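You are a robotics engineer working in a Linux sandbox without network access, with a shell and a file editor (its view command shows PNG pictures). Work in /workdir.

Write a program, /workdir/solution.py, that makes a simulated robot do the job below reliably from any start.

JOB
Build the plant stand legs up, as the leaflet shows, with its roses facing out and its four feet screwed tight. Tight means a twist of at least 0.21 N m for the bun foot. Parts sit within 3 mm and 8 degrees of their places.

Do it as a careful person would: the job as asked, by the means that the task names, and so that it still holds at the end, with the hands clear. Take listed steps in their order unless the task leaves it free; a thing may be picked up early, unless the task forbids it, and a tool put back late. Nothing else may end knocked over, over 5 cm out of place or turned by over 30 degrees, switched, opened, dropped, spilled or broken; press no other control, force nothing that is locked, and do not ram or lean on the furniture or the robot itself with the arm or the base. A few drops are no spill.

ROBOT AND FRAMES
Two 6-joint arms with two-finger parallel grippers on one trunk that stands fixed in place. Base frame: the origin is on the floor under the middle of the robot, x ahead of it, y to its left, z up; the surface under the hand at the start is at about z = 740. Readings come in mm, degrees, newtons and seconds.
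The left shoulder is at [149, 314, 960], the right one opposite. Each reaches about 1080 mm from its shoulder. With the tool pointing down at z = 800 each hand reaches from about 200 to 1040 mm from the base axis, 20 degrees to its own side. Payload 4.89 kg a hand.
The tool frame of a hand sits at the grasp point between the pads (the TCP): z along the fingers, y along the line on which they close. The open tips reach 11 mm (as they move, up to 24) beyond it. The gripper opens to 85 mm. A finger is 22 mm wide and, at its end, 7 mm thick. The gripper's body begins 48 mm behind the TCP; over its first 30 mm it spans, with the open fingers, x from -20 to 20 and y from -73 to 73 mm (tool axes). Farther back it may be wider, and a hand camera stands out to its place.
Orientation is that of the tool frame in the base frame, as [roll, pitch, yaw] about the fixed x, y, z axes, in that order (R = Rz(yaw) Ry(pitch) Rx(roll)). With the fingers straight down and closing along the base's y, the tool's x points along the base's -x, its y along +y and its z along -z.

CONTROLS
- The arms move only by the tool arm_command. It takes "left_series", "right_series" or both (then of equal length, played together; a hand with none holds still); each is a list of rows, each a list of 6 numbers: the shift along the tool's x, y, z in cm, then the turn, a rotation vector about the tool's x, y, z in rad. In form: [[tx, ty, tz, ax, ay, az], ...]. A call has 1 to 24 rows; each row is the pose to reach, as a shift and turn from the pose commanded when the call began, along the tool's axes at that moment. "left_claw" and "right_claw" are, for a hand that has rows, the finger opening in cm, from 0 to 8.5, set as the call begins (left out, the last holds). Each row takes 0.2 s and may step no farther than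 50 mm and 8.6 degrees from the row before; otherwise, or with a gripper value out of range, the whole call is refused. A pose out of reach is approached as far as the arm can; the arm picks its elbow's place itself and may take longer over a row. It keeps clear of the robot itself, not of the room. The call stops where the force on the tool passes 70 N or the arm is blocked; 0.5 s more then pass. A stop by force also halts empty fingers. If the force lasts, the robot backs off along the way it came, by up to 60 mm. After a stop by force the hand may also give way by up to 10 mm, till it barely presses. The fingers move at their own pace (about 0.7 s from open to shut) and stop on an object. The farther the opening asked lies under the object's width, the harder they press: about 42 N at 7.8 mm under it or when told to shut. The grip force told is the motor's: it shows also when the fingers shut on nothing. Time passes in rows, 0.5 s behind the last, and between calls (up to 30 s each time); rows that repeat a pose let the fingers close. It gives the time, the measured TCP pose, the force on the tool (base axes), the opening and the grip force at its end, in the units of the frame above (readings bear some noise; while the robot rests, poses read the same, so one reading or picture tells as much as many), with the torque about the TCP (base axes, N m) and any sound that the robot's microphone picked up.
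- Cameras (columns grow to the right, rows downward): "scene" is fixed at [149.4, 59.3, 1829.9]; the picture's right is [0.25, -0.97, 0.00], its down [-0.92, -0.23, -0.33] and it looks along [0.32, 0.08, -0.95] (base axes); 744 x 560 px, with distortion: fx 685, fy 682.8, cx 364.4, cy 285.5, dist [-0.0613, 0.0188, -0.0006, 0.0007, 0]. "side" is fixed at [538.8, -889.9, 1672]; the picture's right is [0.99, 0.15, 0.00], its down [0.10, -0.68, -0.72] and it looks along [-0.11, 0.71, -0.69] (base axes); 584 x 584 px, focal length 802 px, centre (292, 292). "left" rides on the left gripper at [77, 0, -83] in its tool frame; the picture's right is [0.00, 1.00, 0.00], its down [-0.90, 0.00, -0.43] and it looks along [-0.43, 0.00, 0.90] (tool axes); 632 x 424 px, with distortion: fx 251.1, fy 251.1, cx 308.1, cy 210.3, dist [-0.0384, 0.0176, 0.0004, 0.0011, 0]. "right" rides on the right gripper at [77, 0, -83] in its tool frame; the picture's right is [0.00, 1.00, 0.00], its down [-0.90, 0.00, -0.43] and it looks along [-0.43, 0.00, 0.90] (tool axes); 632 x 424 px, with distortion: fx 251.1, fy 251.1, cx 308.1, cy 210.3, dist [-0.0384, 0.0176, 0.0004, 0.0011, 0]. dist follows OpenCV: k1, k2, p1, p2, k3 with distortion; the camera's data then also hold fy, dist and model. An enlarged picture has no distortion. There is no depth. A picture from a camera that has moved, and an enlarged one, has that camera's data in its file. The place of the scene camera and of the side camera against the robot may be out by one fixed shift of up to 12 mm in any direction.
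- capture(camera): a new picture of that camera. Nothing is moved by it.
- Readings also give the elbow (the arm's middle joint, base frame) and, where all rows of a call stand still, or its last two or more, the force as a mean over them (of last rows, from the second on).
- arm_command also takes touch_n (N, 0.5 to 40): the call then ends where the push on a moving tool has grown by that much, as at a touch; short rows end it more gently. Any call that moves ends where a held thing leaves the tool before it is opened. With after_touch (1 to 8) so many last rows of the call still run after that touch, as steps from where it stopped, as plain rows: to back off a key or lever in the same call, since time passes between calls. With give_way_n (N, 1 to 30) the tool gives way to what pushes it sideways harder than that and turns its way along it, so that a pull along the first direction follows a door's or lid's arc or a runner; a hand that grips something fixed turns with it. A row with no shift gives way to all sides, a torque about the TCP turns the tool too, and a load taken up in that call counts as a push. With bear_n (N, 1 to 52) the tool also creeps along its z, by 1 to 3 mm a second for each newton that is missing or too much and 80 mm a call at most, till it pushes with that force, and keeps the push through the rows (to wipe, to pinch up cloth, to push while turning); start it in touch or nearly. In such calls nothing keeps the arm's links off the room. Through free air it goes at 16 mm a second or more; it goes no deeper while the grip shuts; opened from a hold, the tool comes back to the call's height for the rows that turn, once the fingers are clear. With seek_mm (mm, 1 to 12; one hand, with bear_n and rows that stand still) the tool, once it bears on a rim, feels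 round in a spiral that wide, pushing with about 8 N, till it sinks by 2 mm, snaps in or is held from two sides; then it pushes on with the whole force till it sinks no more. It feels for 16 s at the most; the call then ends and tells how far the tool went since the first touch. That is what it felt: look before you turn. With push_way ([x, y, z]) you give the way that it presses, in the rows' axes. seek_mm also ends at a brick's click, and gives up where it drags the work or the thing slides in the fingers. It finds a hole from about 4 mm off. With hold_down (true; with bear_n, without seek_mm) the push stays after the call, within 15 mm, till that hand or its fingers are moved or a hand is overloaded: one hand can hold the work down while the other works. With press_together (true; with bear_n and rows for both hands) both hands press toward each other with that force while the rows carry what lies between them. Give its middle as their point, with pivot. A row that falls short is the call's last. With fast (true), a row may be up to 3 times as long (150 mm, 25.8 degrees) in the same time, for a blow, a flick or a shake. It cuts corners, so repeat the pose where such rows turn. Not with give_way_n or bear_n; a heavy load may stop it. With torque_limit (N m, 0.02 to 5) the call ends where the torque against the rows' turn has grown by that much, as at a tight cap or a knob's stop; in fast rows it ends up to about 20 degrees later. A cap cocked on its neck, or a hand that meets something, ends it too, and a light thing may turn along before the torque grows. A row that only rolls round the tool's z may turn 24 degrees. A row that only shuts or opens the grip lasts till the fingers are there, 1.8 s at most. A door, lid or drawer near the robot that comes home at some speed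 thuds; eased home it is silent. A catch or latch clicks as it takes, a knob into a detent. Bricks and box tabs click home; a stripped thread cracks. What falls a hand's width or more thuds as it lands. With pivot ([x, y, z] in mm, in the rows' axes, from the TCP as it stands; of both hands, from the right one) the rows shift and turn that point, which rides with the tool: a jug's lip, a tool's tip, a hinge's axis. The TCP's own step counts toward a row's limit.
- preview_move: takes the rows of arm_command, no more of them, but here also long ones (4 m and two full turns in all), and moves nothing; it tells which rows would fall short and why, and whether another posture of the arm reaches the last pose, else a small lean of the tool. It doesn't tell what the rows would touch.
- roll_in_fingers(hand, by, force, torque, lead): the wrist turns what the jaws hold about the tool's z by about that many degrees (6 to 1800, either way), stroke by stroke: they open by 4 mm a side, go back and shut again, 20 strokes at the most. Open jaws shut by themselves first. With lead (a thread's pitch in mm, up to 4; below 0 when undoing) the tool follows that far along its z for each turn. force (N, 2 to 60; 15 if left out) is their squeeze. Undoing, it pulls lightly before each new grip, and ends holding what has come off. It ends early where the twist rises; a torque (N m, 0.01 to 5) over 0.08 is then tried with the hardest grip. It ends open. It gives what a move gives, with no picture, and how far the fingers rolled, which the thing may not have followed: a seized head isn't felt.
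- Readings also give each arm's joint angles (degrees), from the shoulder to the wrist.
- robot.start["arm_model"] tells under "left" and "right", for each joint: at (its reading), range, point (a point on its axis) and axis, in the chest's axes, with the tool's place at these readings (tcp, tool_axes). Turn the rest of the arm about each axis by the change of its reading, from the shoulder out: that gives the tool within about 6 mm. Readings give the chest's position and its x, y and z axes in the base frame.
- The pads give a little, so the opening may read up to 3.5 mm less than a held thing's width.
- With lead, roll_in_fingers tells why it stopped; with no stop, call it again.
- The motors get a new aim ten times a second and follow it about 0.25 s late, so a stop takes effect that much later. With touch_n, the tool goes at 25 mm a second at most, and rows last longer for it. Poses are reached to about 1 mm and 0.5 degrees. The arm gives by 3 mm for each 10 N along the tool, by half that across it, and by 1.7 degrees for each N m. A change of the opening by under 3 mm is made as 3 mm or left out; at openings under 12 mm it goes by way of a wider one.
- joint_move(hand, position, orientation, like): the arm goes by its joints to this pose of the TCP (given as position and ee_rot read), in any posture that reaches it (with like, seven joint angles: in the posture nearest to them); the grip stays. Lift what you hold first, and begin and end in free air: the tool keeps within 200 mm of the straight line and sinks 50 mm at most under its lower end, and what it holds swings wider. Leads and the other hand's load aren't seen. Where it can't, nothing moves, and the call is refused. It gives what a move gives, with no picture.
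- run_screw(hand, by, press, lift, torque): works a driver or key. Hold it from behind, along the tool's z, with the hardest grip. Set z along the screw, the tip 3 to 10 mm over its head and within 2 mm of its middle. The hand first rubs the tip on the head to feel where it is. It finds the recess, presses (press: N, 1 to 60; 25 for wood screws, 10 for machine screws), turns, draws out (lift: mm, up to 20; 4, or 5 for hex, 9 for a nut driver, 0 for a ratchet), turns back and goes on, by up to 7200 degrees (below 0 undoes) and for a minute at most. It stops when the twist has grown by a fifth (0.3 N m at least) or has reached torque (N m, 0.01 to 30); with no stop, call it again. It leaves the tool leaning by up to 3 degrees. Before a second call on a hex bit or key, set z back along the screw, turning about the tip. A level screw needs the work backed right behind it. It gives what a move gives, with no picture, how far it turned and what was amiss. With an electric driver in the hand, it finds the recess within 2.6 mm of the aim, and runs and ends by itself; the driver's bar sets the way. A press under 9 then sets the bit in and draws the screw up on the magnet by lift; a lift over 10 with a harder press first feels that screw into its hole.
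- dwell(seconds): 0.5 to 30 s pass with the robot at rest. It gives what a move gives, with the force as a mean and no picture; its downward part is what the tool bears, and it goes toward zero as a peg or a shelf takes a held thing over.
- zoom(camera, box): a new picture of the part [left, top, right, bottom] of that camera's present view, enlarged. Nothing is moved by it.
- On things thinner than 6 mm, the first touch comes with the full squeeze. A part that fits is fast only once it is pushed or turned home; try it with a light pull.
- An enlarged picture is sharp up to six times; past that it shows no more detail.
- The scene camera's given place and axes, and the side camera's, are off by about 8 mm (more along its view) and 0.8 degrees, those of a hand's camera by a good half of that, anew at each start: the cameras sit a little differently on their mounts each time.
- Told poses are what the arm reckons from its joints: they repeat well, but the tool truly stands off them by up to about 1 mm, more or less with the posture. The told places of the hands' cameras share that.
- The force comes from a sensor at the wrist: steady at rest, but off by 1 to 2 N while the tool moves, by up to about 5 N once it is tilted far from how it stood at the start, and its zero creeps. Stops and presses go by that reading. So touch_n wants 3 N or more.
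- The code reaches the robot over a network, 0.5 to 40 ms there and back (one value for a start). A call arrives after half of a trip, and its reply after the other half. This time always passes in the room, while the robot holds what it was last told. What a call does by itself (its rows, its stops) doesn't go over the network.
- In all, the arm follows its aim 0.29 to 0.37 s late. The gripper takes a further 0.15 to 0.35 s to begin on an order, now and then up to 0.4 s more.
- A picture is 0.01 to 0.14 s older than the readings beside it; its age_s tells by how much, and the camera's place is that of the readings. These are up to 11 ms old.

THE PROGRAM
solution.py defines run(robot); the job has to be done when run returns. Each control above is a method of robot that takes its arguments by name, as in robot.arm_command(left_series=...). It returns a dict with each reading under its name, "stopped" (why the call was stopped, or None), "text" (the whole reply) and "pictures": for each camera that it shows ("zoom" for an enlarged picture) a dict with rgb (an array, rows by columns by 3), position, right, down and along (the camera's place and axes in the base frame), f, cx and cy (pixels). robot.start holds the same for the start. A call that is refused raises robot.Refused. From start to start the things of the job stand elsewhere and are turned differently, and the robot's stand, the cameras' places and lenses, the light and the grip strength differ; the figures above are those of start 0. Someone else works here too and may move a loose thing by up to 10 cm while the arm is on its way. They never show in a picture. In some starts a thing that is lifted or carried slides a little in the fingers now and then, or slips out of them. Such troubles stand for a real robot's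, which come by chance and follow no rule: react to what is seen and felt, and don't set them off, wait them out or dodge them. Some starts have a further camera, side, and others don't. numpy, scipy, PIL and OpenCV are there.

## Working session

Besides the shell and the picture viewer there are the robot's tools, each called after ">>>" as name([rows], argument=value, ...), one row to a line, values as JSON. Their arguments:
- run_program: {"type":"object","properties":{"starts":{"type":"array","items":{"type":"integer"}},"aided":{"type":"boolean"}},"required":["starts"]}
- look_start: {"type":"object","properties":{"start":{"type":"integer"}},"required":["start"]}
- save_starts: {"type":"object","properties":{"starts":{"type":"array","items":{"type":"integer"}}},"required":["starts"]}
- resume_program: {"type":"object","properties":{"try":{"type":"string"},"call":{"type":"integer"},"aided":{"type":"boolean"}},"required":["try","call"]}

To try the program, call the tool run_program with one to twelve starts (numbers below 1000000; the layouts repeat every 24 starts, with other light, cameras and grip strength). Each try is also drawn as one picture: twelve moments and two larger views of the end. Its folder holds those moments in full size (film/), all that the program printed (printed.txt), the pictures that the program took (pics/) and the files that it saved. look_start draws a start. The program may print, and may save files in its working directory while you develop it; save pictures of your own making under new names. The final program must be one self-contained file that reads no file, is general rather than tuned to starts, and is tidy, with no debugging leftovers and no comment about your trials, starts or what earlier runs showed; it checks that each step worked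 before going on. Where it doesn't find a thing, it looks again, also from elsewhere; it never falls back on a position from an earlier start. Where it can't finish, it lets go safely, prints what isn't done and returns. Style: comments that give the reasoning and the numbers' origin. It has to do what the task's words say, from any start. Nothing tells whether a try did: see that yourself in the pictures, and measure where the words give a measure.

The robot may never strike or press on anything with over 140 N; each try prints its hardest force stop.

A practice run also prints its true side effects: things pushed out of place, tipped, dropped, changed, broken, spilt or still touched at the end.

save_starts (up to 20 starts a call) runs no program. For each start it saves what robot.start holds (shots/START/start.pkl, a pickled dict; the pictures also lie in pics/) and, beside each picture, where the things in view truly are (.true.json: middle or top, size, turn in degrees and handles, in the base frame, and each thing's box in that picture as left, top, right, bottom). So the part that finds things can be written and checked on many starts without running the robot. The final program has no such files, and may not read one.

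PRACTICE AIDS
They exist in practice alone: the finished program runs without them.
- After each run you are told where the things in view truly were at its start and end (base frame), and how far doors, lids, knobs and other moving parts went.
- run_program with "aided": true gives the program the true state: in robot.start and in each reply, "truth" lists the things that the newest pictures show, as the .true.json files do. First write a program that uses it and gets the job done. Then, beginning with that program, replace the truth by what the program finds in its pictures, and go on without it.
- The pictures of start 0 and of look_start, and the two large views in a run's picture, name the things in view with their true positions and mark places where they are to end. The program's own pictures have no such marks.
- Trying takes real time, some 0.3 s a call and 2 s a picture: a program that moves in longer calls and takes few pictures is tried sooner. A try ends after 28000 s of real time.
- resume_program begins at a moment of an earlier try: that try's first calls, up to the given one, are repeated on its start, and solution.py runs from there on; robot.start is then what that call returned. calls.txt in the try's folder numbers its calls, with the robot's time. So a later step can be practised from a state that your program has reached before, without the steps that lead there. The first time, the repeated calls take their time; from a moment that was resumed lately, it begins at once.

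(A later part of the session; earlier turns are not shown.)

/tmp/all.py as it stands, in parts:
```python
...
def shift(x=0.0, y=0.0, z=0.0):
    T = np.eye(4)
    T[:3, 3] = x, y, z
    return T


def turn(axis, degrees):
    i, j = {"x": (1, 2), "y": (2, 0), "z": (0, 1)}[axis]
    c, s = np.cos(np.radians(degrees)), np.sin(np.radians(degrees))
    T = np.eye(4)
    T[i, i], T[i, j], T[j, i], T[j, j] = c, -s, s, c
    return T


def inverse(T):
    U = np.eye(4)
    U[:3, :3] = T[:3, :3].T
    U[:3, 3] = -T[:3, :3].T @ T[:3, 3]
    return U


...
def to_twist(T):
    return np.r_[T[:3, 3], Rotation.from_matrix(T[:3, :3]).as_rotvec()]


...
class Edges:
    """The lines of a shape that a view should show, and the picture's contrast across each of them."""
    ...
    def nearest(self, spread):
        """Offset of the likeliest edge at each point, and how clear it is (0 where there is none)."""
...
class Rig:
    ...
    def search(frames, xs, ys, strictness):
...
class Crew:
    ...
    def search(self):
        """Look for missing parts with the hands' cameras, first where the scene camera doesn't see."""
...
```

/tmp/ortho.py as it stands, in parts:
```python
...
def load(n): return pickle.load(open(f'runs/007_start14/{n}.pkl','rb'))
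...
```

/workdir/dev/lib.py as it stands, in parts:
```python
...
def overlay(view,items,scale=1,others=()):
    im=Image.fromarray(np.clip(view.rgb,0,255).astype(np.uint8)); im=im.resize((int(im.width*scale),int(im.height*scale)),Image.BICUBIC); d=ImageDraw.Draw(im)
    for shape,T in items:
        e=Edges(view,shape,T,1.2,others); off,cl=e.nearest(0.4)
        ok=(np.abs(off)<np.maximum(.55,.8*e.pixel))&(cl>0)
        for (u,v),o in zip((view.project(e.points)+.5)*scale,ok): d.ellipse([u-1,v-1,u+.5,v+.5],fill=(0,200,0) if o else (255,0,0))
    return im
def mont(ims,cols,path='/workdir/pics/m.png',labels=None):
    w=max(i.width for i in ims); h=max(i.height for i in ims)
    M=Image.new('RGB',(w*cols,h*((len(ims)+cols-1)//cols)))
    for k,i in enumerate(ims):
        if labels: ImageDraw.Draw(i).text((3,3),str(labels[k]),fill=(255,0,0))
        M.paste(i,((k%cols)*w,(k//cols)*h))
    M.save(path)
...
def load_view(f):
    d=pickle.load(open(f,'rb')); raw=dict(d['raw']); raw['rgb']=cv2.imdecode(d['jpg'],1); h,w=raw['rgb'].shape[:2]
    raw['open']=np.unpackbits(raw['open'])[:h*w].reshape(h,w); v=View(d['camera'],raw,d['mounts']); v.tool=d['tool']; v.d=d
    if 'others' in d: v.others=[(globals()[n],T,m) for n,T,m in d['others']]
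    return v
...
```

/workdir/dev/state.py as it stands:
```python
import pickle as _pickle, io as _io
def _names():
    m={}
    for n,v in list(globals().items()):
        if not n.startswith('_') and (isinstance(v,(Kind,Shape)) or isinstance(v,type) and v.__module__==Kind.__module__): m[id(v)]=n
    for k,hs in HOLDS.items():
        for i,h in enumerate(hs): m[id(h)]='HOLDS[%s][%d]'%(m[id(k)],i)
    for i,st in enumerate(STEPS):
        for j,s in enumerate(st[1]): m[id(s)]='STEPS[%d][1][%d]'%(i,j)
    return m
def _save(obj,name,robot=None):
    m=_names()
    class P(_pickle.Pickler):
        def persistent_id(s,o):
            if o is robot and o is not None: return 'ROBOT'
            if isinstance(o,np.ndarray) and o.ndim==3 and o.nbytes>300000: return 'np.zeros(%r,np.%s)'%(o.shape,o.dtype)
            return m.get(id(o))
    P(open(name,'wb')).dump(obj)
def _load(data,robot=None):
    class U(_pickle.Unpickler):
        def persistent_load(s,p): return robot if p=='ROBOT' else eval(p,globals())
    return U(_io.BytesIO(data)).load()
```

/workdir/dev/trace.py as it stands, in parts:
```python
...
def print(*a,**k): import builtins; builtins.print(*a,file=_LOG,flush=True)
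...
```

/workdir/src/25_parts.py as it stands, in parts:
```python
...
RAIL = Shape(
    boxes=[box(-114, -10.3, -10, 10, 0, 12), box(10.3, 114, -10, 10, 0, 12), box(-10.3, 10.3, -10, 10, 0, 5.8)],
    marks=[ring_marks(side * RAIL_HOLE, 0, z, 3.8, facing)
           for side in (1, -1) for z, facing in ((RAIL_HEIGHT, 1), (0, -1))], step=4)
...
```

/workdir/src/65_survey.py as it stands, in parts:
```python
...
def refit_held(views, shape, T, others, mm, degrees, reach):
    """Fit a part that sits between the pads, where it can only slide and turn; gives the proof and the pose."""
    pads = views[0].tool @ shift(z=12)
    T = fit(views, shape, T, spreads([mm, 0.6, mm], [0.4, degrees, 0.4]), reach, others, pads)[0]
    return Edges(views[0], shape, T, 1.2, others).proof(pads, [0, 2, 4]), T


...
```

```bash
cd /workdir; cat > dev/brief.py <<'E'
import sys,glob,re
for d in sorted(glob.glob(f'/workdir/runs/{sys.argv[1]}*'),key=lambda d:int(d.split('start')[1])):
    print('==',d.split('/')[-1]); last=''
    for l in open(d+'/log.txt'):
        l=re.sub(r' +',' ',l.strip())
        if 'PICK' in l: last=' '.join(l.split()[1:2]+l.split()[3:]); continue
        m=re.search(r'held ([\d.]+) \[(.*)\]',l)
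        odd=any(k in l for k in ('TROUBLE','STOP','SOUND','set down','seek','Error','Not done','end cpu','mouth True','mouth False True','NOTE')) or ('survey' in l and '{}' not in l)
        if m: v=[abs(float(x)) for x in m[2].split()]; odd=float(m[1])<0.6 or max(v)>4
        m=re.search(r'down \w+ ([-\d.]+)',l)
        if m: odd=float(m[1])>2.5
        if odd:
            if last: print('  >',last); last=''
            print('   ',l[:170])
E
python3 dev/brief.py 021; grep -A40 'PICK bun' runs/021_start11/log.txt | head -60 | cut -c1-260
```

```text
== 021_start2
  > c33 corner block [ 710. -224. 760.] right lean -20 cost 0.8
    118 c42 TROUBLE the fingers shut to 0 mm on the corner block
  > c107 corner block [ 919. -185. 760.] right lean -20 cost 1.2
    down True 134.4 [-1.5 -0.2 1.5]
    down True 134.6 [-1.2 0. 1.3]
  > c142 corner block [1038. -287. 760.] right lean 30 cost 2.1
    mouth False True 4.3 [-1.5 -1.1 0.3] [ 18. -29. -4.]
    mouth True True -1.3 [-2.4 -0.5 -0.7] [ 20. -17. -1.]
    seek -80.8 ['the right tool went since the first touch: [0.3, 1.8, -56.5]']
  > c250 apron [ 587. -624. 766.] right lean 0 cost 0.4
    470 c260 held 0.38 [ 0.6 -0.1 3.8 7.1]
    470 c260 TROUBLE the apron is not to be seen between the fingers
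    487 c272 set down at [ 318. -669. 740.]
    491 c273 TROUBLE the right arm stopped on its way: fell short
    506 c286 set down at [ 318. -669. 740.]
    512 c288 held 0.30 [ 0. 0. -0. 0.]
    512 c288 TROUBLE the apron is not to be seen between the fingers
    528 c301 set down at [ 318. -669. 740.]
    535 c303 held 0.49 [ 1.4 -0.3 12. -5.1]
  > c308 apron [ 319. -670. 760.] right lean 0 cost 0.4
    544 c310 TROUBLE the apron is no longer where it was
  > c532 cross rail [ 494. -799. 746.] right lean -180 cost 0.0
    down True 4.9 [ 0.8 -1. 2.5]
    down True 4.9 [-0.2 -0.9 2.4]
    down True 4.7 [ 0. -1.8 2.6]
    down True 5.3 [ 0.8 -0.6 2.6]
    down True 5.4 [ 0.7 -0.9 2.2]
    down True 5.3 [ 0.4 -0.8 2.5]
    down True 5.6 [ 0.1 -0.2 2.5]
    down True 5.6 [ 0.3 -0.5 2.9]
    1092 c591 TROUBLE the cross rail sticks above its seat
    Not done: the cross rail sticks above its seat
    1092 c591 end cpu 73
== 021_start3
  > c34 corner block [ 768. -325. 760.] right lean -20 cost 0.8
    104 c37 TROUBLE the corner block is no longer where it was
  > c315 leg [ 953. -267. 787.] right lean 20 cost 0.7
    583 c327 TROUBLE the leg sits too badly in the fingers
    598 c339 set down at [ 670. -874. 740.]
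  > c467 cross rail [ 465. -730. 746.] right lean -180 cost 0.1
    down True 3.5 [-0.2 -0.8 -0.5]
  > c504 bun foot [ 849. -272. 753.] right lean 0 cost 0.1
    1268 c529 STOP the twist at the wrist rose to the torque asked for
  > c534 bun foot [ 826. -124. 753.] right lean 0 cost 0.1
    1297 c546 TROUBLE the stand is no longer where it was
    1312 c558 set down at [ 575. -800. 740.]
  > c566 bun foot [ 575. -800. 753.] right lean 0 cost 0.0
    1610 c590 STOP the twist at the wrist rose to the torque asked for
  > c595 bun foot [ 696. -310. 753.] right lean 0 cost 0.1
    1876 c619 STOP the twist at the wrist rose to the torque asked for
  > c624 bun foot [ 920. -149. 753.] right lean 20 cost 0.6
    1893 c633 set down at [ 893. -185. 740.]
  > c641 bun foot [ 893. -185. 753.] right lean 0 cost 0.0
    2112 c665 STOP the twist at the wrist rose to the torque asked for
    2119 c671 end cpu 81
== 021_start9
  > c93 leg [ 929. -232. 787.] right lean 0 cost 0.6
    218 c101 set down at [ 636. -858. 740.]
  > c110 corner block [ 972. -269. 760.] right lean -20 cost 1.2
    299 c140 TROUBLE no hand can get at a corner block
    308 c148 TROUBLE no hand can get at a corner block
    314 c154 TROUBLE no hand can get at a corner block
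    320 c160 TROUBLE no hand can get at a corner block
    326 c166 TROUBLE no hand can get at a corner block
    332 c172 TROUBLE no hand can get at a corner block
    Not done: no hand can get at a corner block
    332 c172 end cpu 40
== 021_start11
  > c237 apron [ 783. -218. 759.] right lean 0 cost 0.3
    436 c246 set down at [567. 224. 740.]
  > c288 leg [689. 438. 787.] left lean 0 cost 0.1
    532 c300 TROUBLE the leg sits too badly in the fingers
    542 c307 set down at [ 629. -225. 740.]
  > c466 cross rail [ 713. -126. 746.] left lean -180 cost 0.2
    down True 3.7 [-0.7 -0.2 1.9]
    down True 3.6 [-1. -0.2 1.3]
  > c508 bun foot [518. 292. 753.] left lean 0 cost 0.1
    1288 c533 STOP the twist at the wrist rose to the torque asked for
  > c538 bun foot [561. 514. 753.] left lean 20 cost 0.7
    1316 c547 set down at [ 793. -105. 740.]
  > c556 bun foot [ 793. -105. 753.] left lean 0 cost 1.3
    1610 c580 STOP the twist at the wrist rose to the torque asked for
  > c585 bun foot [886. 507. 753.] left lean 20 cost 0.7
    1628 c593 set down at [ 674. -120. 740.]
  > c602 bun foot [ 674. -120. 753.] left lean 0 cost 0.1
    1850 c626 STOP the twist at the wrist rose to the torque asked for
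    1856 c631 TROUBLE no hand can get at a bun foot
    1864 c637 TROUBLE no hand can get at a bun foot
    1869 c641 TROUBLE no hand can get at a bun foot
    1873 c645 TROUBLE no hand can get at a bun foot
    1878 c649 TROUBLE no hand can get at a bun foot
    Not done: no hand can get at a bun foot
    1878 c649 end cpu 84
== 021_start12
  > c92 corner block [595. 619. 760.] left lean -20 cost 1.3
    234 c101 TROUBLE the fingers shut to 0 mm on the corner block
  > c467 bun foot [529. 626. 753.] left lean 0 cost 0.1
    1211 c491 STOP the twist at the wrist rose to the torque asked for
  > c496 bun foot [571. 686. 753.] left lean 0 cost 0.1
    mouth False True -8.2 [-0.5 0.3 0. ] [-8. 5. 3.]
    1516 c520 STOP the twist at the wrist rose to the torque asked for
  > c525 bun foot [1005. 686. 753.] left lean 32 cost 1.4
    1534 c533 set down at [684. 59. 740.]
  > c542 bun foot [684. 59. 753.] left lean 0 cost 0.0
    1864 c566 STOP the twist at the wrist rose to the torque asked for
  > c571 bun foot [666. 774. 753.] left lean 32 cost 5.1
    1881 c580 set down at [684. 59. 740.]
  > c589 bun foot [684. 59. 753.] left lean 0 cost 0.0
    2113 c609 STOP the twist at the wrist rose to the torque asked for
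    2119 c615 end cpu 82
== 021_start19
  > c117 corner block [761. 555. 759.] left lean -40 cost 5.5
    256 c127 set down at [642. 357. 739.]
  > c253 apron [ 802. -258. 759.] right lean 0 cost 0.1
    465 c262 set down at [ 598. -273. 740.]
  > c450 cross rail [ 661. -178. 746.] left lean -180 cost 0.2
    791 c460 held 0.95 [ 2.1 -0.5 -4.5 -6.9]
    mouth True True -4.0 [ 0.1 -0.2 1. ] [10. 2. 3.]
    down True 11.5 [0.2 0.3 1.7]
    862 c491 held 0.95 [ 1.7 -0.2 2. -8. ]
    down True 9.8 [0.1 0.2 1.6]
    down True 9.9 [0.3 0.5 1.5]
    down True 9.6 [-0.2 -0.5 1.8]
    down True 9.8 [0.7 0.3 1.5]
    down True 9.8 [0.1 0.4 1.6]
    down True 9.2 [0. 0.1 1.3]
    down True 9.7 [0.2 0. 1.8]
    954 c518 TROUBLE the cross rail sticks above its seat
    980 c531 set down at [ 688. -213. 752.]
    980 c531 TROUBLE the left arm finds no way
    991 c542 set down at [ 688. -213. 752.]
    991 c542 TROUBLE the left arm finds no way
    1003 c553 set down at [ 688. -213. 752.]
    1003 c553 TROUBLE the left arm finds no way
    1013 c564 set down at [ 688. -213. 752.]
    1013 c564 TROUBLE the left arm finds no way
    1024 c575 set down at [ 688. -213. 752.]
    1024 c575 TROUBLE the left arm finds no way
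    Not done: the left arm finds no way
    1024 c575 end cpu 69
 923 c508 PICK bun foot [518. 292. 753.] left lean 0 cost 0.1
 930 c511    fit FOOT 0.96 [-0.5  0.1  0.1  0.  -0.  -0. ]
 944 c519    held 0.94 [0. 0. 0. 0.]
 944 c519    fit FOOT 0.93 [ 0.4 -0.5  1.1 -0.8 -0.2 -0. ]
 944 c519    fit FOOT 0.93 [-0.1 -0.   0.1 -0.4  0.1 -0. ]
 945 c520    fit STAND 0.57 [-0.7 -0.2 -0.   0.  -0.  -0.2]
 945 c521    fit TIPS 0.82 [-0.6 -0.3 -0.   0.   0.  -0. ]
   mouth False False -8.1 [-0.5 -0.8 -0.3] [  9. -14.   1.]
    mouth [-0.6  0.2  3.9] [-0.5 -0.8 -0.3] [  9. -14.   1.] 31.7 -21.0
    touch [-0.5  0.3  3.8] [-0.6 -0.3  0. ] [  5. -16.  -1.] 31.7 -21.0
    roll [-0.  -0.9  0.2] [-0.6 -0.1 -0.3] [ 2. -9.  2.] 46.9 -150.9
None ['left_mean force', 'right_mean force', 'fingers rolled', 'strokes']
time: 851.8
fingers rolled: 1030.0
strokes: 7
1288 c533 STOP the twist at the wrist rose to the torque asked for
    roll [-0.1  0.9 -0.8] [-0.4 -0.2 -0.8] [ 2. -6.  2.] 45.9 3.6
'the twist at the wrist rose to the torque asked for' ['left_mean force', 'right_mean force', 'fingers rolled', 'strokes']
time: 901.1
fingers rolled: 433.0
strokes: 5
stopped: the twist at the wrist rose to the torque asked for
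1293 c537    fit STAND 0.85 [ 0.7 -0.1  0.1 -0.   0.  -1. ]
1294 c538    fit FOOT 0.98 [-0.3 -0.1 -0.  -0.  -0.1 -0. ]
1296 c538 PICK bun foot [561. 514. 753.] left lean 20 cost 0.7
1306 c541    fit FOOT 1.00 [-0.2 -0.7 -0.   0.  -0.  -0. ]
1316 c547 set down at [ 793. -105.  740.]
1325 c550    held 0.96 [ 0. -0.  0. -0.]
1335 c556 PICK bun foot [ 793. -105.  753.] left lean 0 cost 1.3
1338 c558    fit FOOT 0.97 [ 1.4 -0.5 -0.   0.   0.   0. ]
1352 c566    held 0.90 [ 0.  0. -0. -0.]
1352 c566    fit FOOT 0.91 [-0.6 -0.4 -0.6 -0.1 -0.5 -0. ]
1352 c566    fit FOOT 0.91 [ 0.  -0.  -0.  -0.1 -0.1 -0. ]
1352 c567    fit STAND 0.69 [ 0.2  0.8 -0.  -0.  -0.   0.1]
1353 c568    fit TIPS 0.87 [-0.4 -0.1 -0.   0.  -0.  -0. ]
   mouth False False -7.4 [-0.4 -0.5 -0.5] [ 8. -5.  2.]
    mouth [0.2 0.3 4.6] [-0.4 -0.5 -0.5] [ 8. -5.  2.] 32.0 -2.6
    touch [0.4 0.6 3.7] [-0.7 -0.9 -0.4] [10. -6.  2.] 32.0 -2.6
    roll [ 2.2 -0.3  2.4] [-1.  -0.6 -0.9] [ 10. -15.   2.] 47.9 -151.8
None ['left_mean force', 'right_mean force', 'fingers rolled', 'strokes']
time: 1038.6
fingers rolled: 1050.0
strokes: 7
1610 c580 STOP the twist at the wrist rose to the torque asked for
    roll [ 0.5 -0.3  2.5] [-0.7 -0.2 -1.1] [  2. -10.   4.] 47.9 16.8
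'the twist at the wrist rose to the torque asked for' ['left_mean force', 'right_mean force', 'fingers rolled', 'strokes']
time: 1087.5
fingers rolled: 407.0
strokes: 5
stopped: the twist at the wrist rose to the torque asked for
1613 c584    fit STAND 0.76 [-1.2 -0.7  0.  -0.   0.  -0.3]
1613 c585    fit FOOT 0.93 [-0.3  0.2 -0.2 -0.  -0.1 -0. ]
1614 c585 PICK bun foot [886. 507. 753.] left lean 20 cost 0.7
1620 c587    fit FOOT 1.00 [ 0.4 -1.4 -0.2  0.  -0.  -0. ]
1628 c593 set down at [ 674. -120.  740.]
1637 c596    held 0.95 [-0.  0. -0.  0.]
1645 c602 PICK bun foot [ 674. -120.  753.] left lean 0 cost 0.1
1648 c604    fit FOOT 0.95 [ 2.  -0.5 -0.   0.  -0.  -0. ]
1660 c612    held 0.99 [ 0.  0.  0. -0.]
1660 c612    fit FOOT 0.99 [-0.5 -0.5  0.3 -0.2 -0.7 -0. ]
```

```bash
cd /workdir; for s in 2 19 3 11 12; do echo == $s; grep -A22 'PICK cross' runs/021_start$s/log.txt | awk '/PICK cross/{n++} n>=2' | grep -v 'fit STAND' | awk '/PICK bun/{exit} {print}' | head -14 | cut -c1-120; done; ls runs/021_start2/v05[3-6]* runs/021_start19/v04[5-9]* | xargs -n1 basename | tr '\n' ' '
```

```text
== 2
 923 c532 PICK cross rail [ 494. -799.  746.] right lean -180 cost 0.0
 926 c534    fit RAIL 1.00 [-0.1  0.2 -0.1 -0.   0.   0. ]
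 943 c542    held 0.92 [-0.4 -1.  -1.7 -2.5]
 943 c542    fit RAIL 0.89 [ 0.   0.  -0.2  0.1  0.   0. ]
 946 c544    fit RAIL 0.96 [-0.2 -0.5  0.2  0.6 -0.   0. ]
 949 c549    fit TIPS 0.93 [ 0.   0.2  0.1 -0.   0.  -0.1]
   mouth False False -9.1 [ 0.6 -1.6  1.4] [ 2. 12.  4.]
 979 c559    held 0.96 [0. 0. 0. 0.]
   down True 4.9 [ 0.8 -1.   2.5]
 992 c562    held 0.99 [ 0.  0.  0. -0.]
   down True 4.9 [-0.2 -0.9  2.4]
1008 c566    held 0.93 [ 0.  0. -0. -0.]
   down True 4.7 [ 0.  -1.8  2.6]
1024 c570    held 0.98 [ 1.   0.9  1.2 -3.6]
== 19
 772 c450 PICK cross rail [ 661. -178.  746.] left lean -180 cost 0.2
 776 c452    fit RAIL 1.00 [-0.5 -0.4 -0.3  0.   0.1  0. ]
 791 c460    held 0.95 [ 2.1 -0.5 -4.5 -6.9]
 791 c460    fit RAIL 0.90 [-0.   0.  -0.  -0.1  0.   0. ]
 792 c461    fit RAIL 0.97 [ 0.4  0.   0.4 -0.5  0.4 -0.1]
 795 c466    fit TIPS 0.89 [ 0.   0.1  0.2 -0.  -0.  -0.1]
   mouth False False -7.1 [-1.2 -0.9  3.9] [ 18. -22.   3.]
 825 c476    held 0.94 [ 0.3  0.3 -3.6 -2.6]
 834 c479    held 0.95 [-0.  0. -0.  0.]
 834 c479    fit RAIL 0.92 [ 0.2 -0.1 -0.3 -0.1  0.1 -0.1]
 834 c480    fit RAIL 0.94 [ 0.3  0.2 -0.3 -0.5  0.3 -0. ]
 837 c485    fit TIPS 0.90 [ 0.1 -0.1  0.3  0.   0.   0. ]
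   mouth True True -4.0 [ 0.1 -0.2  1. ] [10.  2.  3.]
 853 c489    held 0.88 [-0. -0.  0. -0.]
== 3
 838 c467 PICK cross rail [ 465. -730.  746.] right lean -180 cost 0.1
 841 c469    fit RAIL 1.00 [ 0.2 -0.  -0.1  0.   0.   0. ]
 860 c477    held 0.88 [-0.  0. -0.  0.]
 860 c477    fit RAIL 0.88 [ 0.8  0.4 -0.  -0.4 -0.   0.1]
 862 c478    fit RAIL 0.92 [ 0.1  0.3  0.2 -0.   0.  -0.1]
 865 c483    fit TIPS 0.95 [ 0.  -0.1  0.1 -0.   0.  -0. ]
   mouth False False -7.8 [-0.4 -0.4  0. ] [ 7. -4.  1.]
 878 c493    held 0.92 [ 0.  0.  0. -0.]
   down True 3.5 [-0.2 -0.8 -0.5]
 889 c496    held 0.90 [-0.  0.  0.  0.]
   down False -1.0 [-0.2 -1.4  3.6]
 904 c504    fit RAIL 0.87 [ 0.8 -0.5 -0.3  0.1  0.   0.2]
== 11
 841 c466 PICK cross rail [ 713. -126.  746.] left lean -180 cost 0.2
 847 c468    fit RAIL 1.00 [-0.8 -0.7 -0.3  0.   0.1  0.1]
 867 c477    held 0.86 [ 0.8  1.  -0.3 -1.3]
 867 c477    fit RAIL 0.88 [ 0.1 -0.1 -0.1  0.1 -0.1  0.1]
 869 c479    fit RAIL 0.87 [-0.2 -0.3  0.2 -0.1  0.   0.1]
 872 c484    fit TIPS 0.82 [ 0.2  0.3 -0.   0.   0.   0. ]
   mouth False False -7.9 [-0.6 -0.2 -0.3] [ 4. -9.  3.]
 885 c494    held 0.93 [-0.  0.  0.  0.]
   down True 3.7 [-0.7 -0.2  1.9]
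 898 c497    held 0.88 [-0. -0.  0. -0.]
   down True 3.6 [-1.  -0.2  1.3]
 906 c500    held 0.91 [-0.  0. -0.  0.]
   down False 0.4 [-2.4 -0.2  3.9]
 922 c508    fit RAIL 0.94 [ 0.6  0.4 -0.6  0.  -0.  -0.2]
== 12
 800 c433 PICK cross rail [775.  23. 746.] left lean -180 cost 0.1
 804 c435    fit RAIL 0.99 [ 0.2 -0.1 -0.2 -0.   0.1  0. ]
 819 c443    held 0.91 [0. 0. 0. 0.]
 819 c443    fit RAIL 0.90 [ 0.   0.4 -0.1  0.4 -0.3 -0.3]
 820 c445    fit RAIL 0.98 [-0.1  0.2  0.1  0.1 -0.1  0.2]
 823 c450    fit TIPS 0.85 [ 0.5 -0.2  0.1 -0.  -0.  -0. ]
   mouth False False -8.0 [0.  0.2 0.1] [-3. -1.  2.]
 838 c460    held 0.97 [ 0.4  0.3 -0.1 -0.2]
   down False -0.3 [-0.4 -0.2  3. ]
 851 c467    fit RAIL 0.77 [ 0.3 -0.5  0.1  0.   0.   0.1]
v0450_RAIL.pkl v0452_RAIL.pkl v0460_RAIL.h.pkl v0460_RAIL.pkl v0461_RAIL.pkl v0462_STAND.pkl v0463_TIPS.pkl v0464_TIPS.pkl v0465_TIPS.pkl v0466_TIPS.pkl v0476_RAIL.h.pkl v0479_RAIL.h.pkl v0479_RAIL.pkl v0480_RAIL.pkl v0481_STAND.pkl v0482_TIPS.pkl v0483_TIPS.pkl v0484_TIPS.pkl v0485_TIPS.pkl v0489_RAIL.h.pkl v0491_RAIL.h.pkl v0494_RAIL.h.pkl v0498_RAIL.h.pkl v0531_STAND.pkl v0532_RAIL.pkl v0534_RAIL.pkl v0542_RAIL.h.pkl v0542_RAIL.pkl v0543_RAIL.pkl v0544_RAIL.pkl v0545_STAND.pkl v0546_TIPS.pkl v0547_TIPS.pkl v0548_TIPS.pkl v0549_TIPS.pkl v0559_RAIL.h.pkl v0562_RAIL.h.pkl v0566_RAIL.h.pkl 
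```

```bash
cd /workdir; cat > dev/raw.py <<'E'
"""raw.py RUN:n[,n..] ... [xS] [cN] [o]  plain pictures (o: with the fitted lines)"""
import sys; sys.path.insert(0,'/workdir/dev')
from lib import *
ims=[];labels=[]; sc=1; cols=3; ov='o' in sys.argv
for a in sys.argv[1:]:
    if a[0]=='x': sc=float(a[1:])
    elif a[0]=='c': cols=int(a[1:])
for a in sys.argv[1:]:
    if ':' not in a: continue
    r,ns=a.split(':'); run=glob.glob(f'/workdir/runs/{r.split("_")[0]}_start{r.split("_")[1]}')[0]
    for n in ns.split(','):
        fs=sorted(glob.glob(f'{run}/v{int(n):04d}*.pkl'))
        if not fs: print('none',r,n); continue
        v=load_view(fs[0]); name=fs[0].rsplit('_',1)[1][:-4].split('.')[0]
        if name=='mosaic':
            im=Image.fromarray(np.uint8(v.rgb)); im.thumbnail((int(632*sc),int(424*sc)),Image.LANCZOS)
        else: im=overlay(v,[(globals()[name],v.d['T'])] if ov else [],sc,getattr(v,'others',()))
        ims.append(im); labels.append(f'{r}:{n}')
mont(ims,min(cols,len(ims)),labels=labels)
E
python3 dev/raw.py 021_2:542,562,570 021_19:460,476,491 021_11:497 021_3:496 021_2:260 o
```

```text
(no output)
```

View /workdir/pics/m.png

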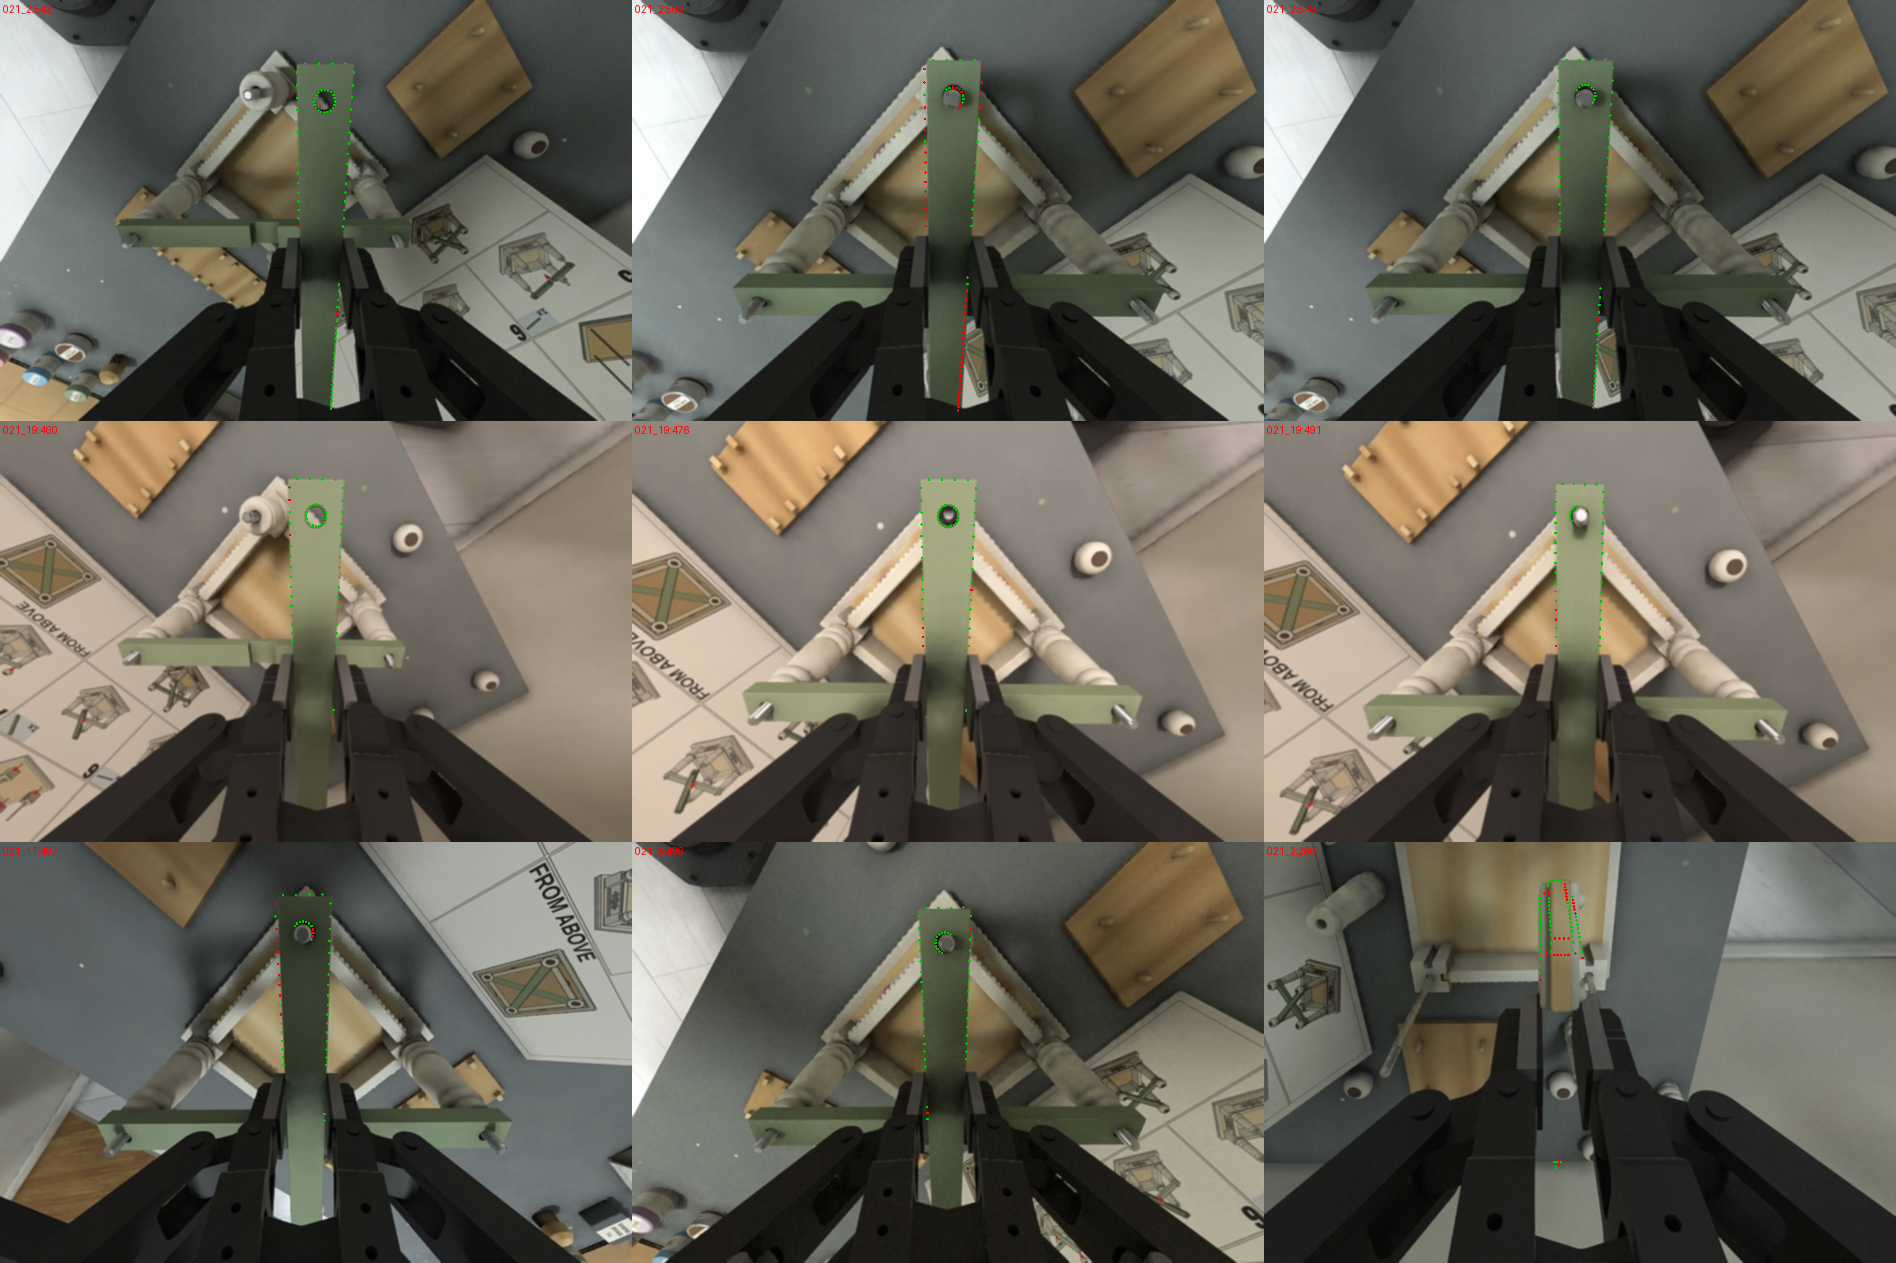

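```bash
cd /workdir; cat > /tmp/a5.py <<'E'
import sys; sys.path.insert(0,'/workdir/dev')
from lib import *
def tw(T): t=to_twist(T); return np.r_[t[:3],np.degrees(t[3:])]
for f in ['021_start19/v0460_RAIL.h','021_start2/v0542_RAIL.h','021_start11/v0477_RAIL.h']:
    v=load_view(f'runs/{f}.pkl'); T=v.d['T0']; pads=v.tool@shift(z=12); print(f,tw(inverse(v.tool)@T))
    for tip in (-8,-4,0,4):
        row=[]
        for drop in (-4,0,4,8):
            U=shift(z=-drop)@pads@turn('y',tip)@inverse(pads)@T
            p,W=refit_held([v],RAIL,U,v.others,2.0,4.0,3.5); e=Edges(v,RAIL,W,1.2,v.others); o,c=e.nearest(.4)
            row.append('%.2f rms%.2f %s'%(p,np.sqrt(np.mean(np.minimum(o*o,.5))),tw(inverse(pads)@W@inverse(T)@pads)[[0,1,2,4]].round(1)))
        print('  ',' | '.join(row))
E
python3 /tmp/a5.py; python3 dev/raw.py 021_19:452,460,461,463,464,465 o
```

```text
021_start19/v0460_RAIL.h [-28.98  -0.25  14.45   0.02   0.09   0.02]
   0.95 rms0.25 [ 2.  -0.4 -4.2 -6.5] | 0.80 rms0.34 [ 1.5 -0.7 -0.7 -3.7] | 0.77 rms0.37 [ 1.4 -0.6  1.1 -2.8] | 0.68 rms0.51 [ 1.2 -0.2  6.6  2.3]
   0.72 rms0.31 [ 1.8 -0.6 -3.1 -5.7] | 0.79 rms0.35 [ 1.5 -0.6 -0.3 -3.5] | 0.80 rms0.36 [ 1.4 -0.5  1.3 -2.1] | 0.73 rms0.45 [1.2 0.  6.2 0.3]
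   0.75 rms0.30 [ 1.6 -0.6 -2.5 -4.8] | 0.79 rms0.34 [ 1.2 -0.6 -0.3 -2.4] | 0.78 rms0.37 [ 1.3 -0.5  1.9 -1.2] | 0.63 rms0.50 [1.3 0.2 7.6 3.5]
   0.81 rms0.27 [ 1.7 -0.4 -3.3 -5.1] | 0.69 rms0.42 [ 0.9 -0.2  1.5  3. ] | 0.86 rms0.40 [ 1.  -0.1  3.2  2.2] | 0.73 rms0.48 [1.1 0.2 7.1 2. ]
021_start2/v0542_RAIL.h [-27.35   0.09  14.52   0.26  -0.06  -0.06]
   0.90 rms0.25 [-0.3 -1.  -2.  -1.8] | 0.91 rms0.25 [-0.5 -0.7 -0.1 -1. ] | 0.77 rms0.29 [-0.5 -0.5  1.6  0.4] | 0.70 rms0.42 [-0.3 -0.   5.2 -1.3]
   0.90 rms0.25 [-0.3 -0.9 -1.7 -1.1] | 0.69 rms0.28 [-0.5 -0.7  0.1 -0.5] | 0.68 rms0.32 [-0.6 -0.4  2.4  1. ] | 0.65 rms0.36 [-0.7 -0.1  4.5  2. ]
   0.44 rms0.41 [-0.2 -0.3 -0.9  3.4] | 0.61 rms0.31 [-0.4 -0.4  1.2  1.4] | 0.67 rms0.32 [-0.5 -0.2  2.9  2.1] | 0.78 rms0.28 [-0.7 -0.5  2.3  0.1]
   0.33 rms0.46 [ 0.6 -0.3 -2.2  3.9] | 0.61 rms0.32 [-0.4 -0.4  1.2  1.4] | 0.67 rms0.32 [-0.5 -0.4  1.9  1.2] | 0.68 rms0.31 [-0.6 -0.3  3.1  1. ]
021_start11/v0477_RAIL.h [-27.5   -1.88  13.63  -0.1   -0.01  -0.03]
   0.86 rms0.26 [ 1.1  0.9 -3.3 -4.5] | 0.86 rms0.24 [ 0.6  1.  -0.4 -1.4] | 0.72 rms0.27 [0.7 1.  1.5 0.4] | 0.78 rms0.28 [0.1 0.9 3.2 1.8]
   0.86 rms0.25 [ 0.9  0.9 -2.3 -3.1] | 0.86 rms0.24 [ 0.6  1.   0.1 -0.7] | 0.72 rms0.27 [0.7 0.9 1.9 0.8] | 0.73 rms0.32 [0.6 0.9 3.6 2.3]
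   0.86 rms0.25 [ 0.9  1.  -1.6 -2.4] | 0.76 rms0.26 [ 0.7  1.   0.4 -0.4] | 0.72 rms0.28 [0.7 0.9 2.4 1.3] | 0.67 rms0.33 [0.7 0.8 4.  2.6]
   0.86 rms0.26 [ 0.8  1.  -1.  -1.6] | 0.72 rms0.26 [0.7 1.  0.8 0. ] | 0.72 rms0.29 [0.7 0.9 2.8 1.8] | 0.73 rms0.35 [0.7 0.8 4.7 3.3]
```

View /workdir/pics/m.png

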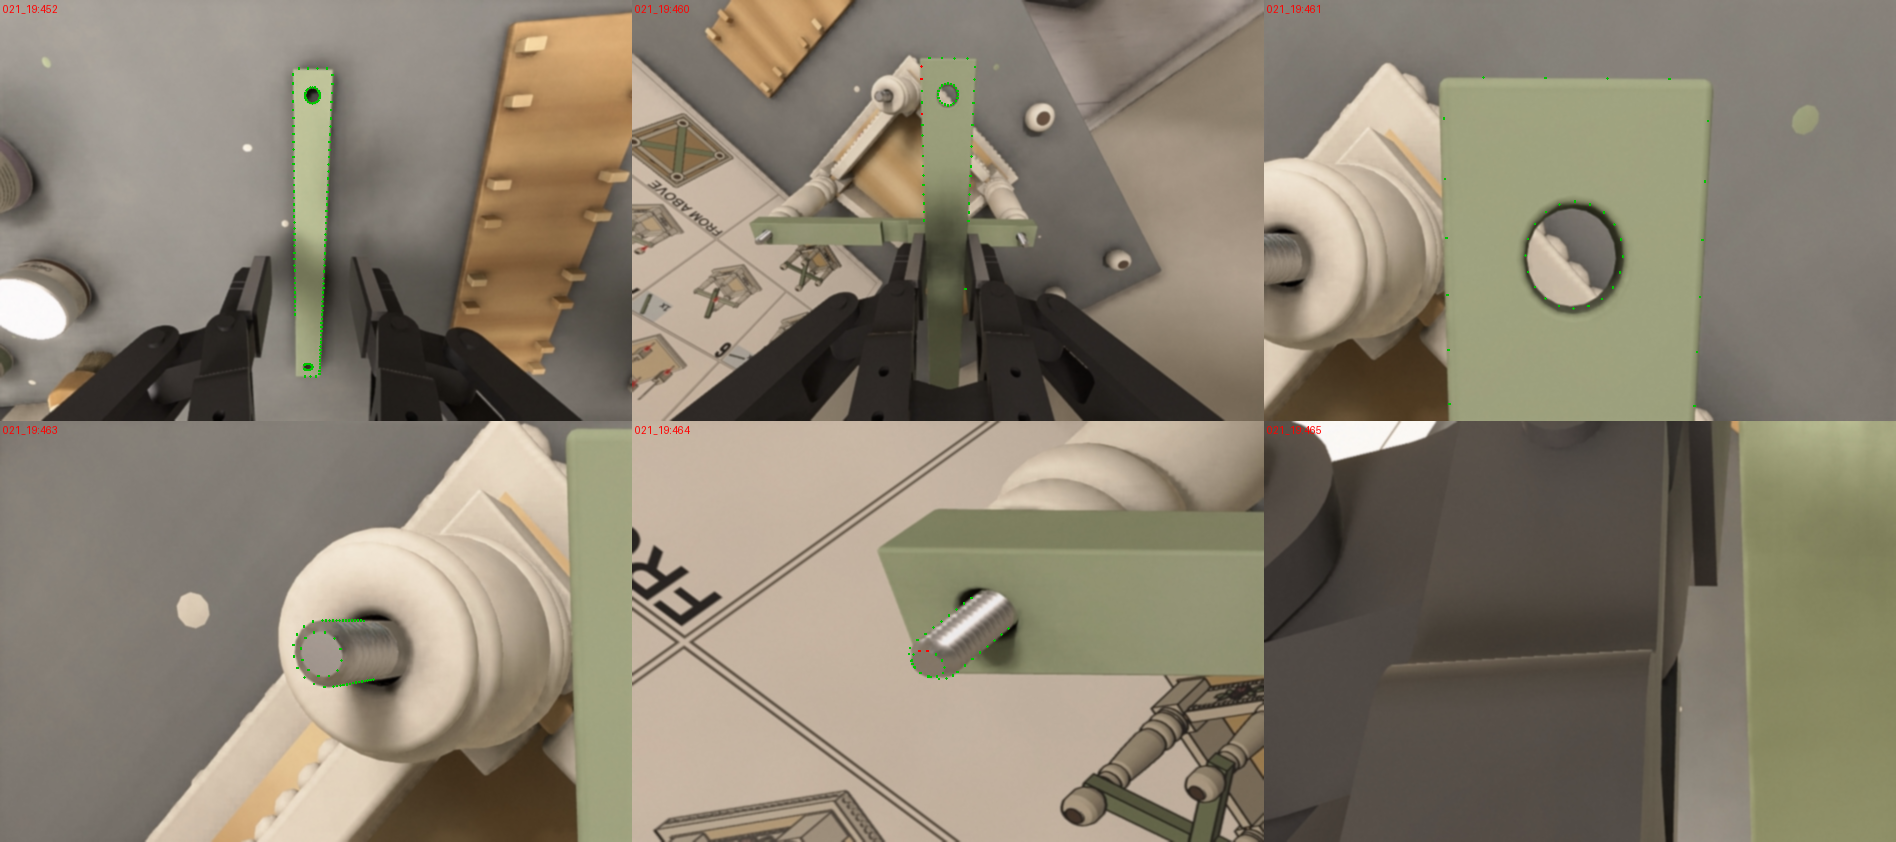

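```bash
cd /workdir; python3 - <<'E'
import json,glob,pickle
f=glob.glob('shots/4/pics/*scene*.true.json')[0]; d=json.load(open(f)); print({k:v for k,v in d.items() if k!='things'})
seen=set()
for t in d['things']:
    if t['name'] not in seen or t['tilt']>20: print(t)
    seen.add(t['name'])
s=pickle.load(open('shots/4/start.pkl','rb')); print(s['arm_model']['left']['range'])
E
python3 dev/raw.py 021_2:251,260,288,303,310,142,150,151,153 x1 2>&1 | tail -3; grep -B1 -A12 'c142 PICK' runs/021_start2/log.txt | cut -c1-110;  grep -A7 'c288 PICK' runs/021_start11/log.txt | cut -c1-110; grep -A7 'c315 PICK' runs/021_start3/log.txt | cut -c1-110; grep -A7 'c534 PICK' runs/021_start3/log.txt | cut -c1-110
```

```text
{'time_s': 0.0}
{'name': 'stand top', 'centre': [758.0, 234.0, 828.0], 'size': [200.0, 200.0, 175.0], 'yaw': 1.0, 'tilt': 0, 'foot_top_z': [740.0, 915.0], 'box': [295, 121, 431, 273]}
{'name': 'corner block', 'centre': [552.0, 432.0, 760.0], 'size': [32.0, 32.0, 40.0], 'yaw': 92.0, 'tilt': 0, 'foot_top_z': [740.0, 780.0], 'box': [301, 330, 325, 355]}
{'name': 'rose apron', 'centre': [578.0, 242.0, 760.0], 'size': [120.0, 16.0, 39.0], 'yaw': 153.0, 'tilt': 0, 'foot_top_z': [740.0, 779.0], 'box': [394, 255, 404, 321]}
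{'name': 'turned leg', 'centre': [932.0, 458.0, 754.0], 'size': [30.0, 30.0, 95.0], 'yaw': 97.0, 'tilt': 93, 'foot_top_z': [733.0, 775.0], 'box': [210, 153, 238, 200]}
{'name': 'cross rail', 'centre': [626.0, -83.0, 746.0], 'size': [228.0, 20.0, 12.0], 'yaw': -3.0, 'tilt': 0, 'foot_top_z': [740.0, 752.0], 'box': [505, 150, 557, 249]}
{'name': 'cross rail', 'centre': [708.0, -138.0, 746.0], 'size': [228.0, 20.0, 12.0], 'yaw': -4.0, 'tilt': 180, 'foot_top_z': [740.0, 752.0], 'box': [511, 105, 541, 157]}
{'name': 'bun foot', 'centre': [670.0, 528.0, 753.0], 'size': [32.0, 32.0, 27.0], 'yaw': 74.0, 'tilt': 0, 'foot_top_z': [740.0, 767.0], 'box': [233, 299, 251, 317]}
[[-170.0, 170.0], [-95.0, 112.0], [0.0, 0.0], [2.0, 164.0], [-66.0, 273.0], [-170.0, 170.0], [-175.0, 175.0]]
none 021_2 251
none 021_2 150
none 021_2 151
 286 c142    fit BLOCK 0.99 [-0.1  0.9 -1.7 -0.  -0.   0.1]
 286 c142 PICK corner block [1038. -287.  760.] right lean 30 cost 2.1
 292 c145    fit BLOCK 0.93 [-0.2  0.  -0.5  0.2 -0.2 -0.5]
 306 c153    held 0.94 [ 0. -0.  0. -0.]
 306 c153    fit BLOCK 0.94 [-0.  -0.2 -3.8 -2.6  2.5  0.1]
 306 c153    fit BLOCK 0.93 [ 0.   0.1 -0.1 -0.2  0.2  0.1]
 307 c154    fit STAND 0.79 [ 0.1  0.4 -0.   0.  -0.   0. ]
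 308 c155    fit TIPS 0.88 [ 0.1  0.3 -0.  -0.  -0.   0. ]
   mouth False True 4.3 [-1.5 -1.1  0.3] [ 18. -29.  -4.]
 322 c167    held 0.93 [ 0.  0. -0.  0.]
 322 c167    fit BLOCK 0.92 [-0.9 -0.2 -4.  -3.   3.2 -0. ]
 322 c167    fit BLOCK 0.92 [ 0.   0.  -0.  -0.2  0.2  0. ]
 323 c168    fit STAND 0.75 [-0.   0.1  0.   0.  -0.   0. ]
 323 c169    fit TIPS 0.87 [ 0.3  0.5  0.  -0.  -0.   0. ]
 509 c288 PICK leg [689. 438. 787.] left lean 0 cost 0.1
 514 c290    fit LEG 0.87 [-0.  -0.7  0.1  0.1 -0.   0. ]
 529 c298    held 0.77 [-0.  0. -0.  0.]
 529 c298    fit LEG 0.78 [ 0.2 -0.3 -0.4  0.8 -0.  -0. ]
 529 c298    fit LEG 0.79 [ 0.1 -0.1 -0.1  0.2  0.  -0. ]
 531 c299    fit STAND 0.75 [-0.1  1.1 -0.  -0.  -0.   0.1]
 532 c300    fit TIPS 0.63 [-0.5  0.4 -0.  -0.   0.  -0. ]
 532 c300 TROUBLE the leg sits too badly in the fingers
 559 c315 PICK leg [ 953. -267.  787.] right lean 20 cost 0.7
 563 c317    fit LEG 0.76 [-0.4  0.1  0.1 -0.1 -0.1 -0. ]
 581 c325    held 0.73 [ 0. -0. -0.  0.]
 581 c325    fit LEG 0.68 [ 0.2  0.3 -0.1 -0.2  0.6 -0. ]
 581 c325    fit LEG 0.71 [ 0.   0.1  0.  -0.3  0.2 -0. ]
 582 c326    fit STAND 0.70 [ 0.8 -0.2  0.  -0.   0.  -0.1]
 583 c327    fit TIPS 0.83 [-0.3  0.1 -0.   0.  -0.  -0. ]
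 583 c327 TROUBLE the leg sits too badly in the fingers
1273 c534 PICK bun foot [ 826. -124.  753.] right lean 0 cost 0.1
1277 c536    fit FOOT 1.00 [-0.8 -0.2 -0.2 -0.  -0.  -0. ]
1296 c544    held 0.95 [-0.  0. -0.  0.]
1296 c544    fit FOOT 0.96 [ 0.1  0.9  0.1  0.3 -0.9 -0. ]
1296 c544    fit FOOT 0.96 [-0.   0.   0.1  0.2 -0.2  0. ]
1296 c545    fit STAND 0.48 [ 1.3  4.4  0.   0.  -0.  -1.4]
1297 c546    fit TIPS 0.31 [-0.2  2.   0.  -0.  -0.  -0. ]
1297 c546 TROUBLE the stand is no longer where it was
```

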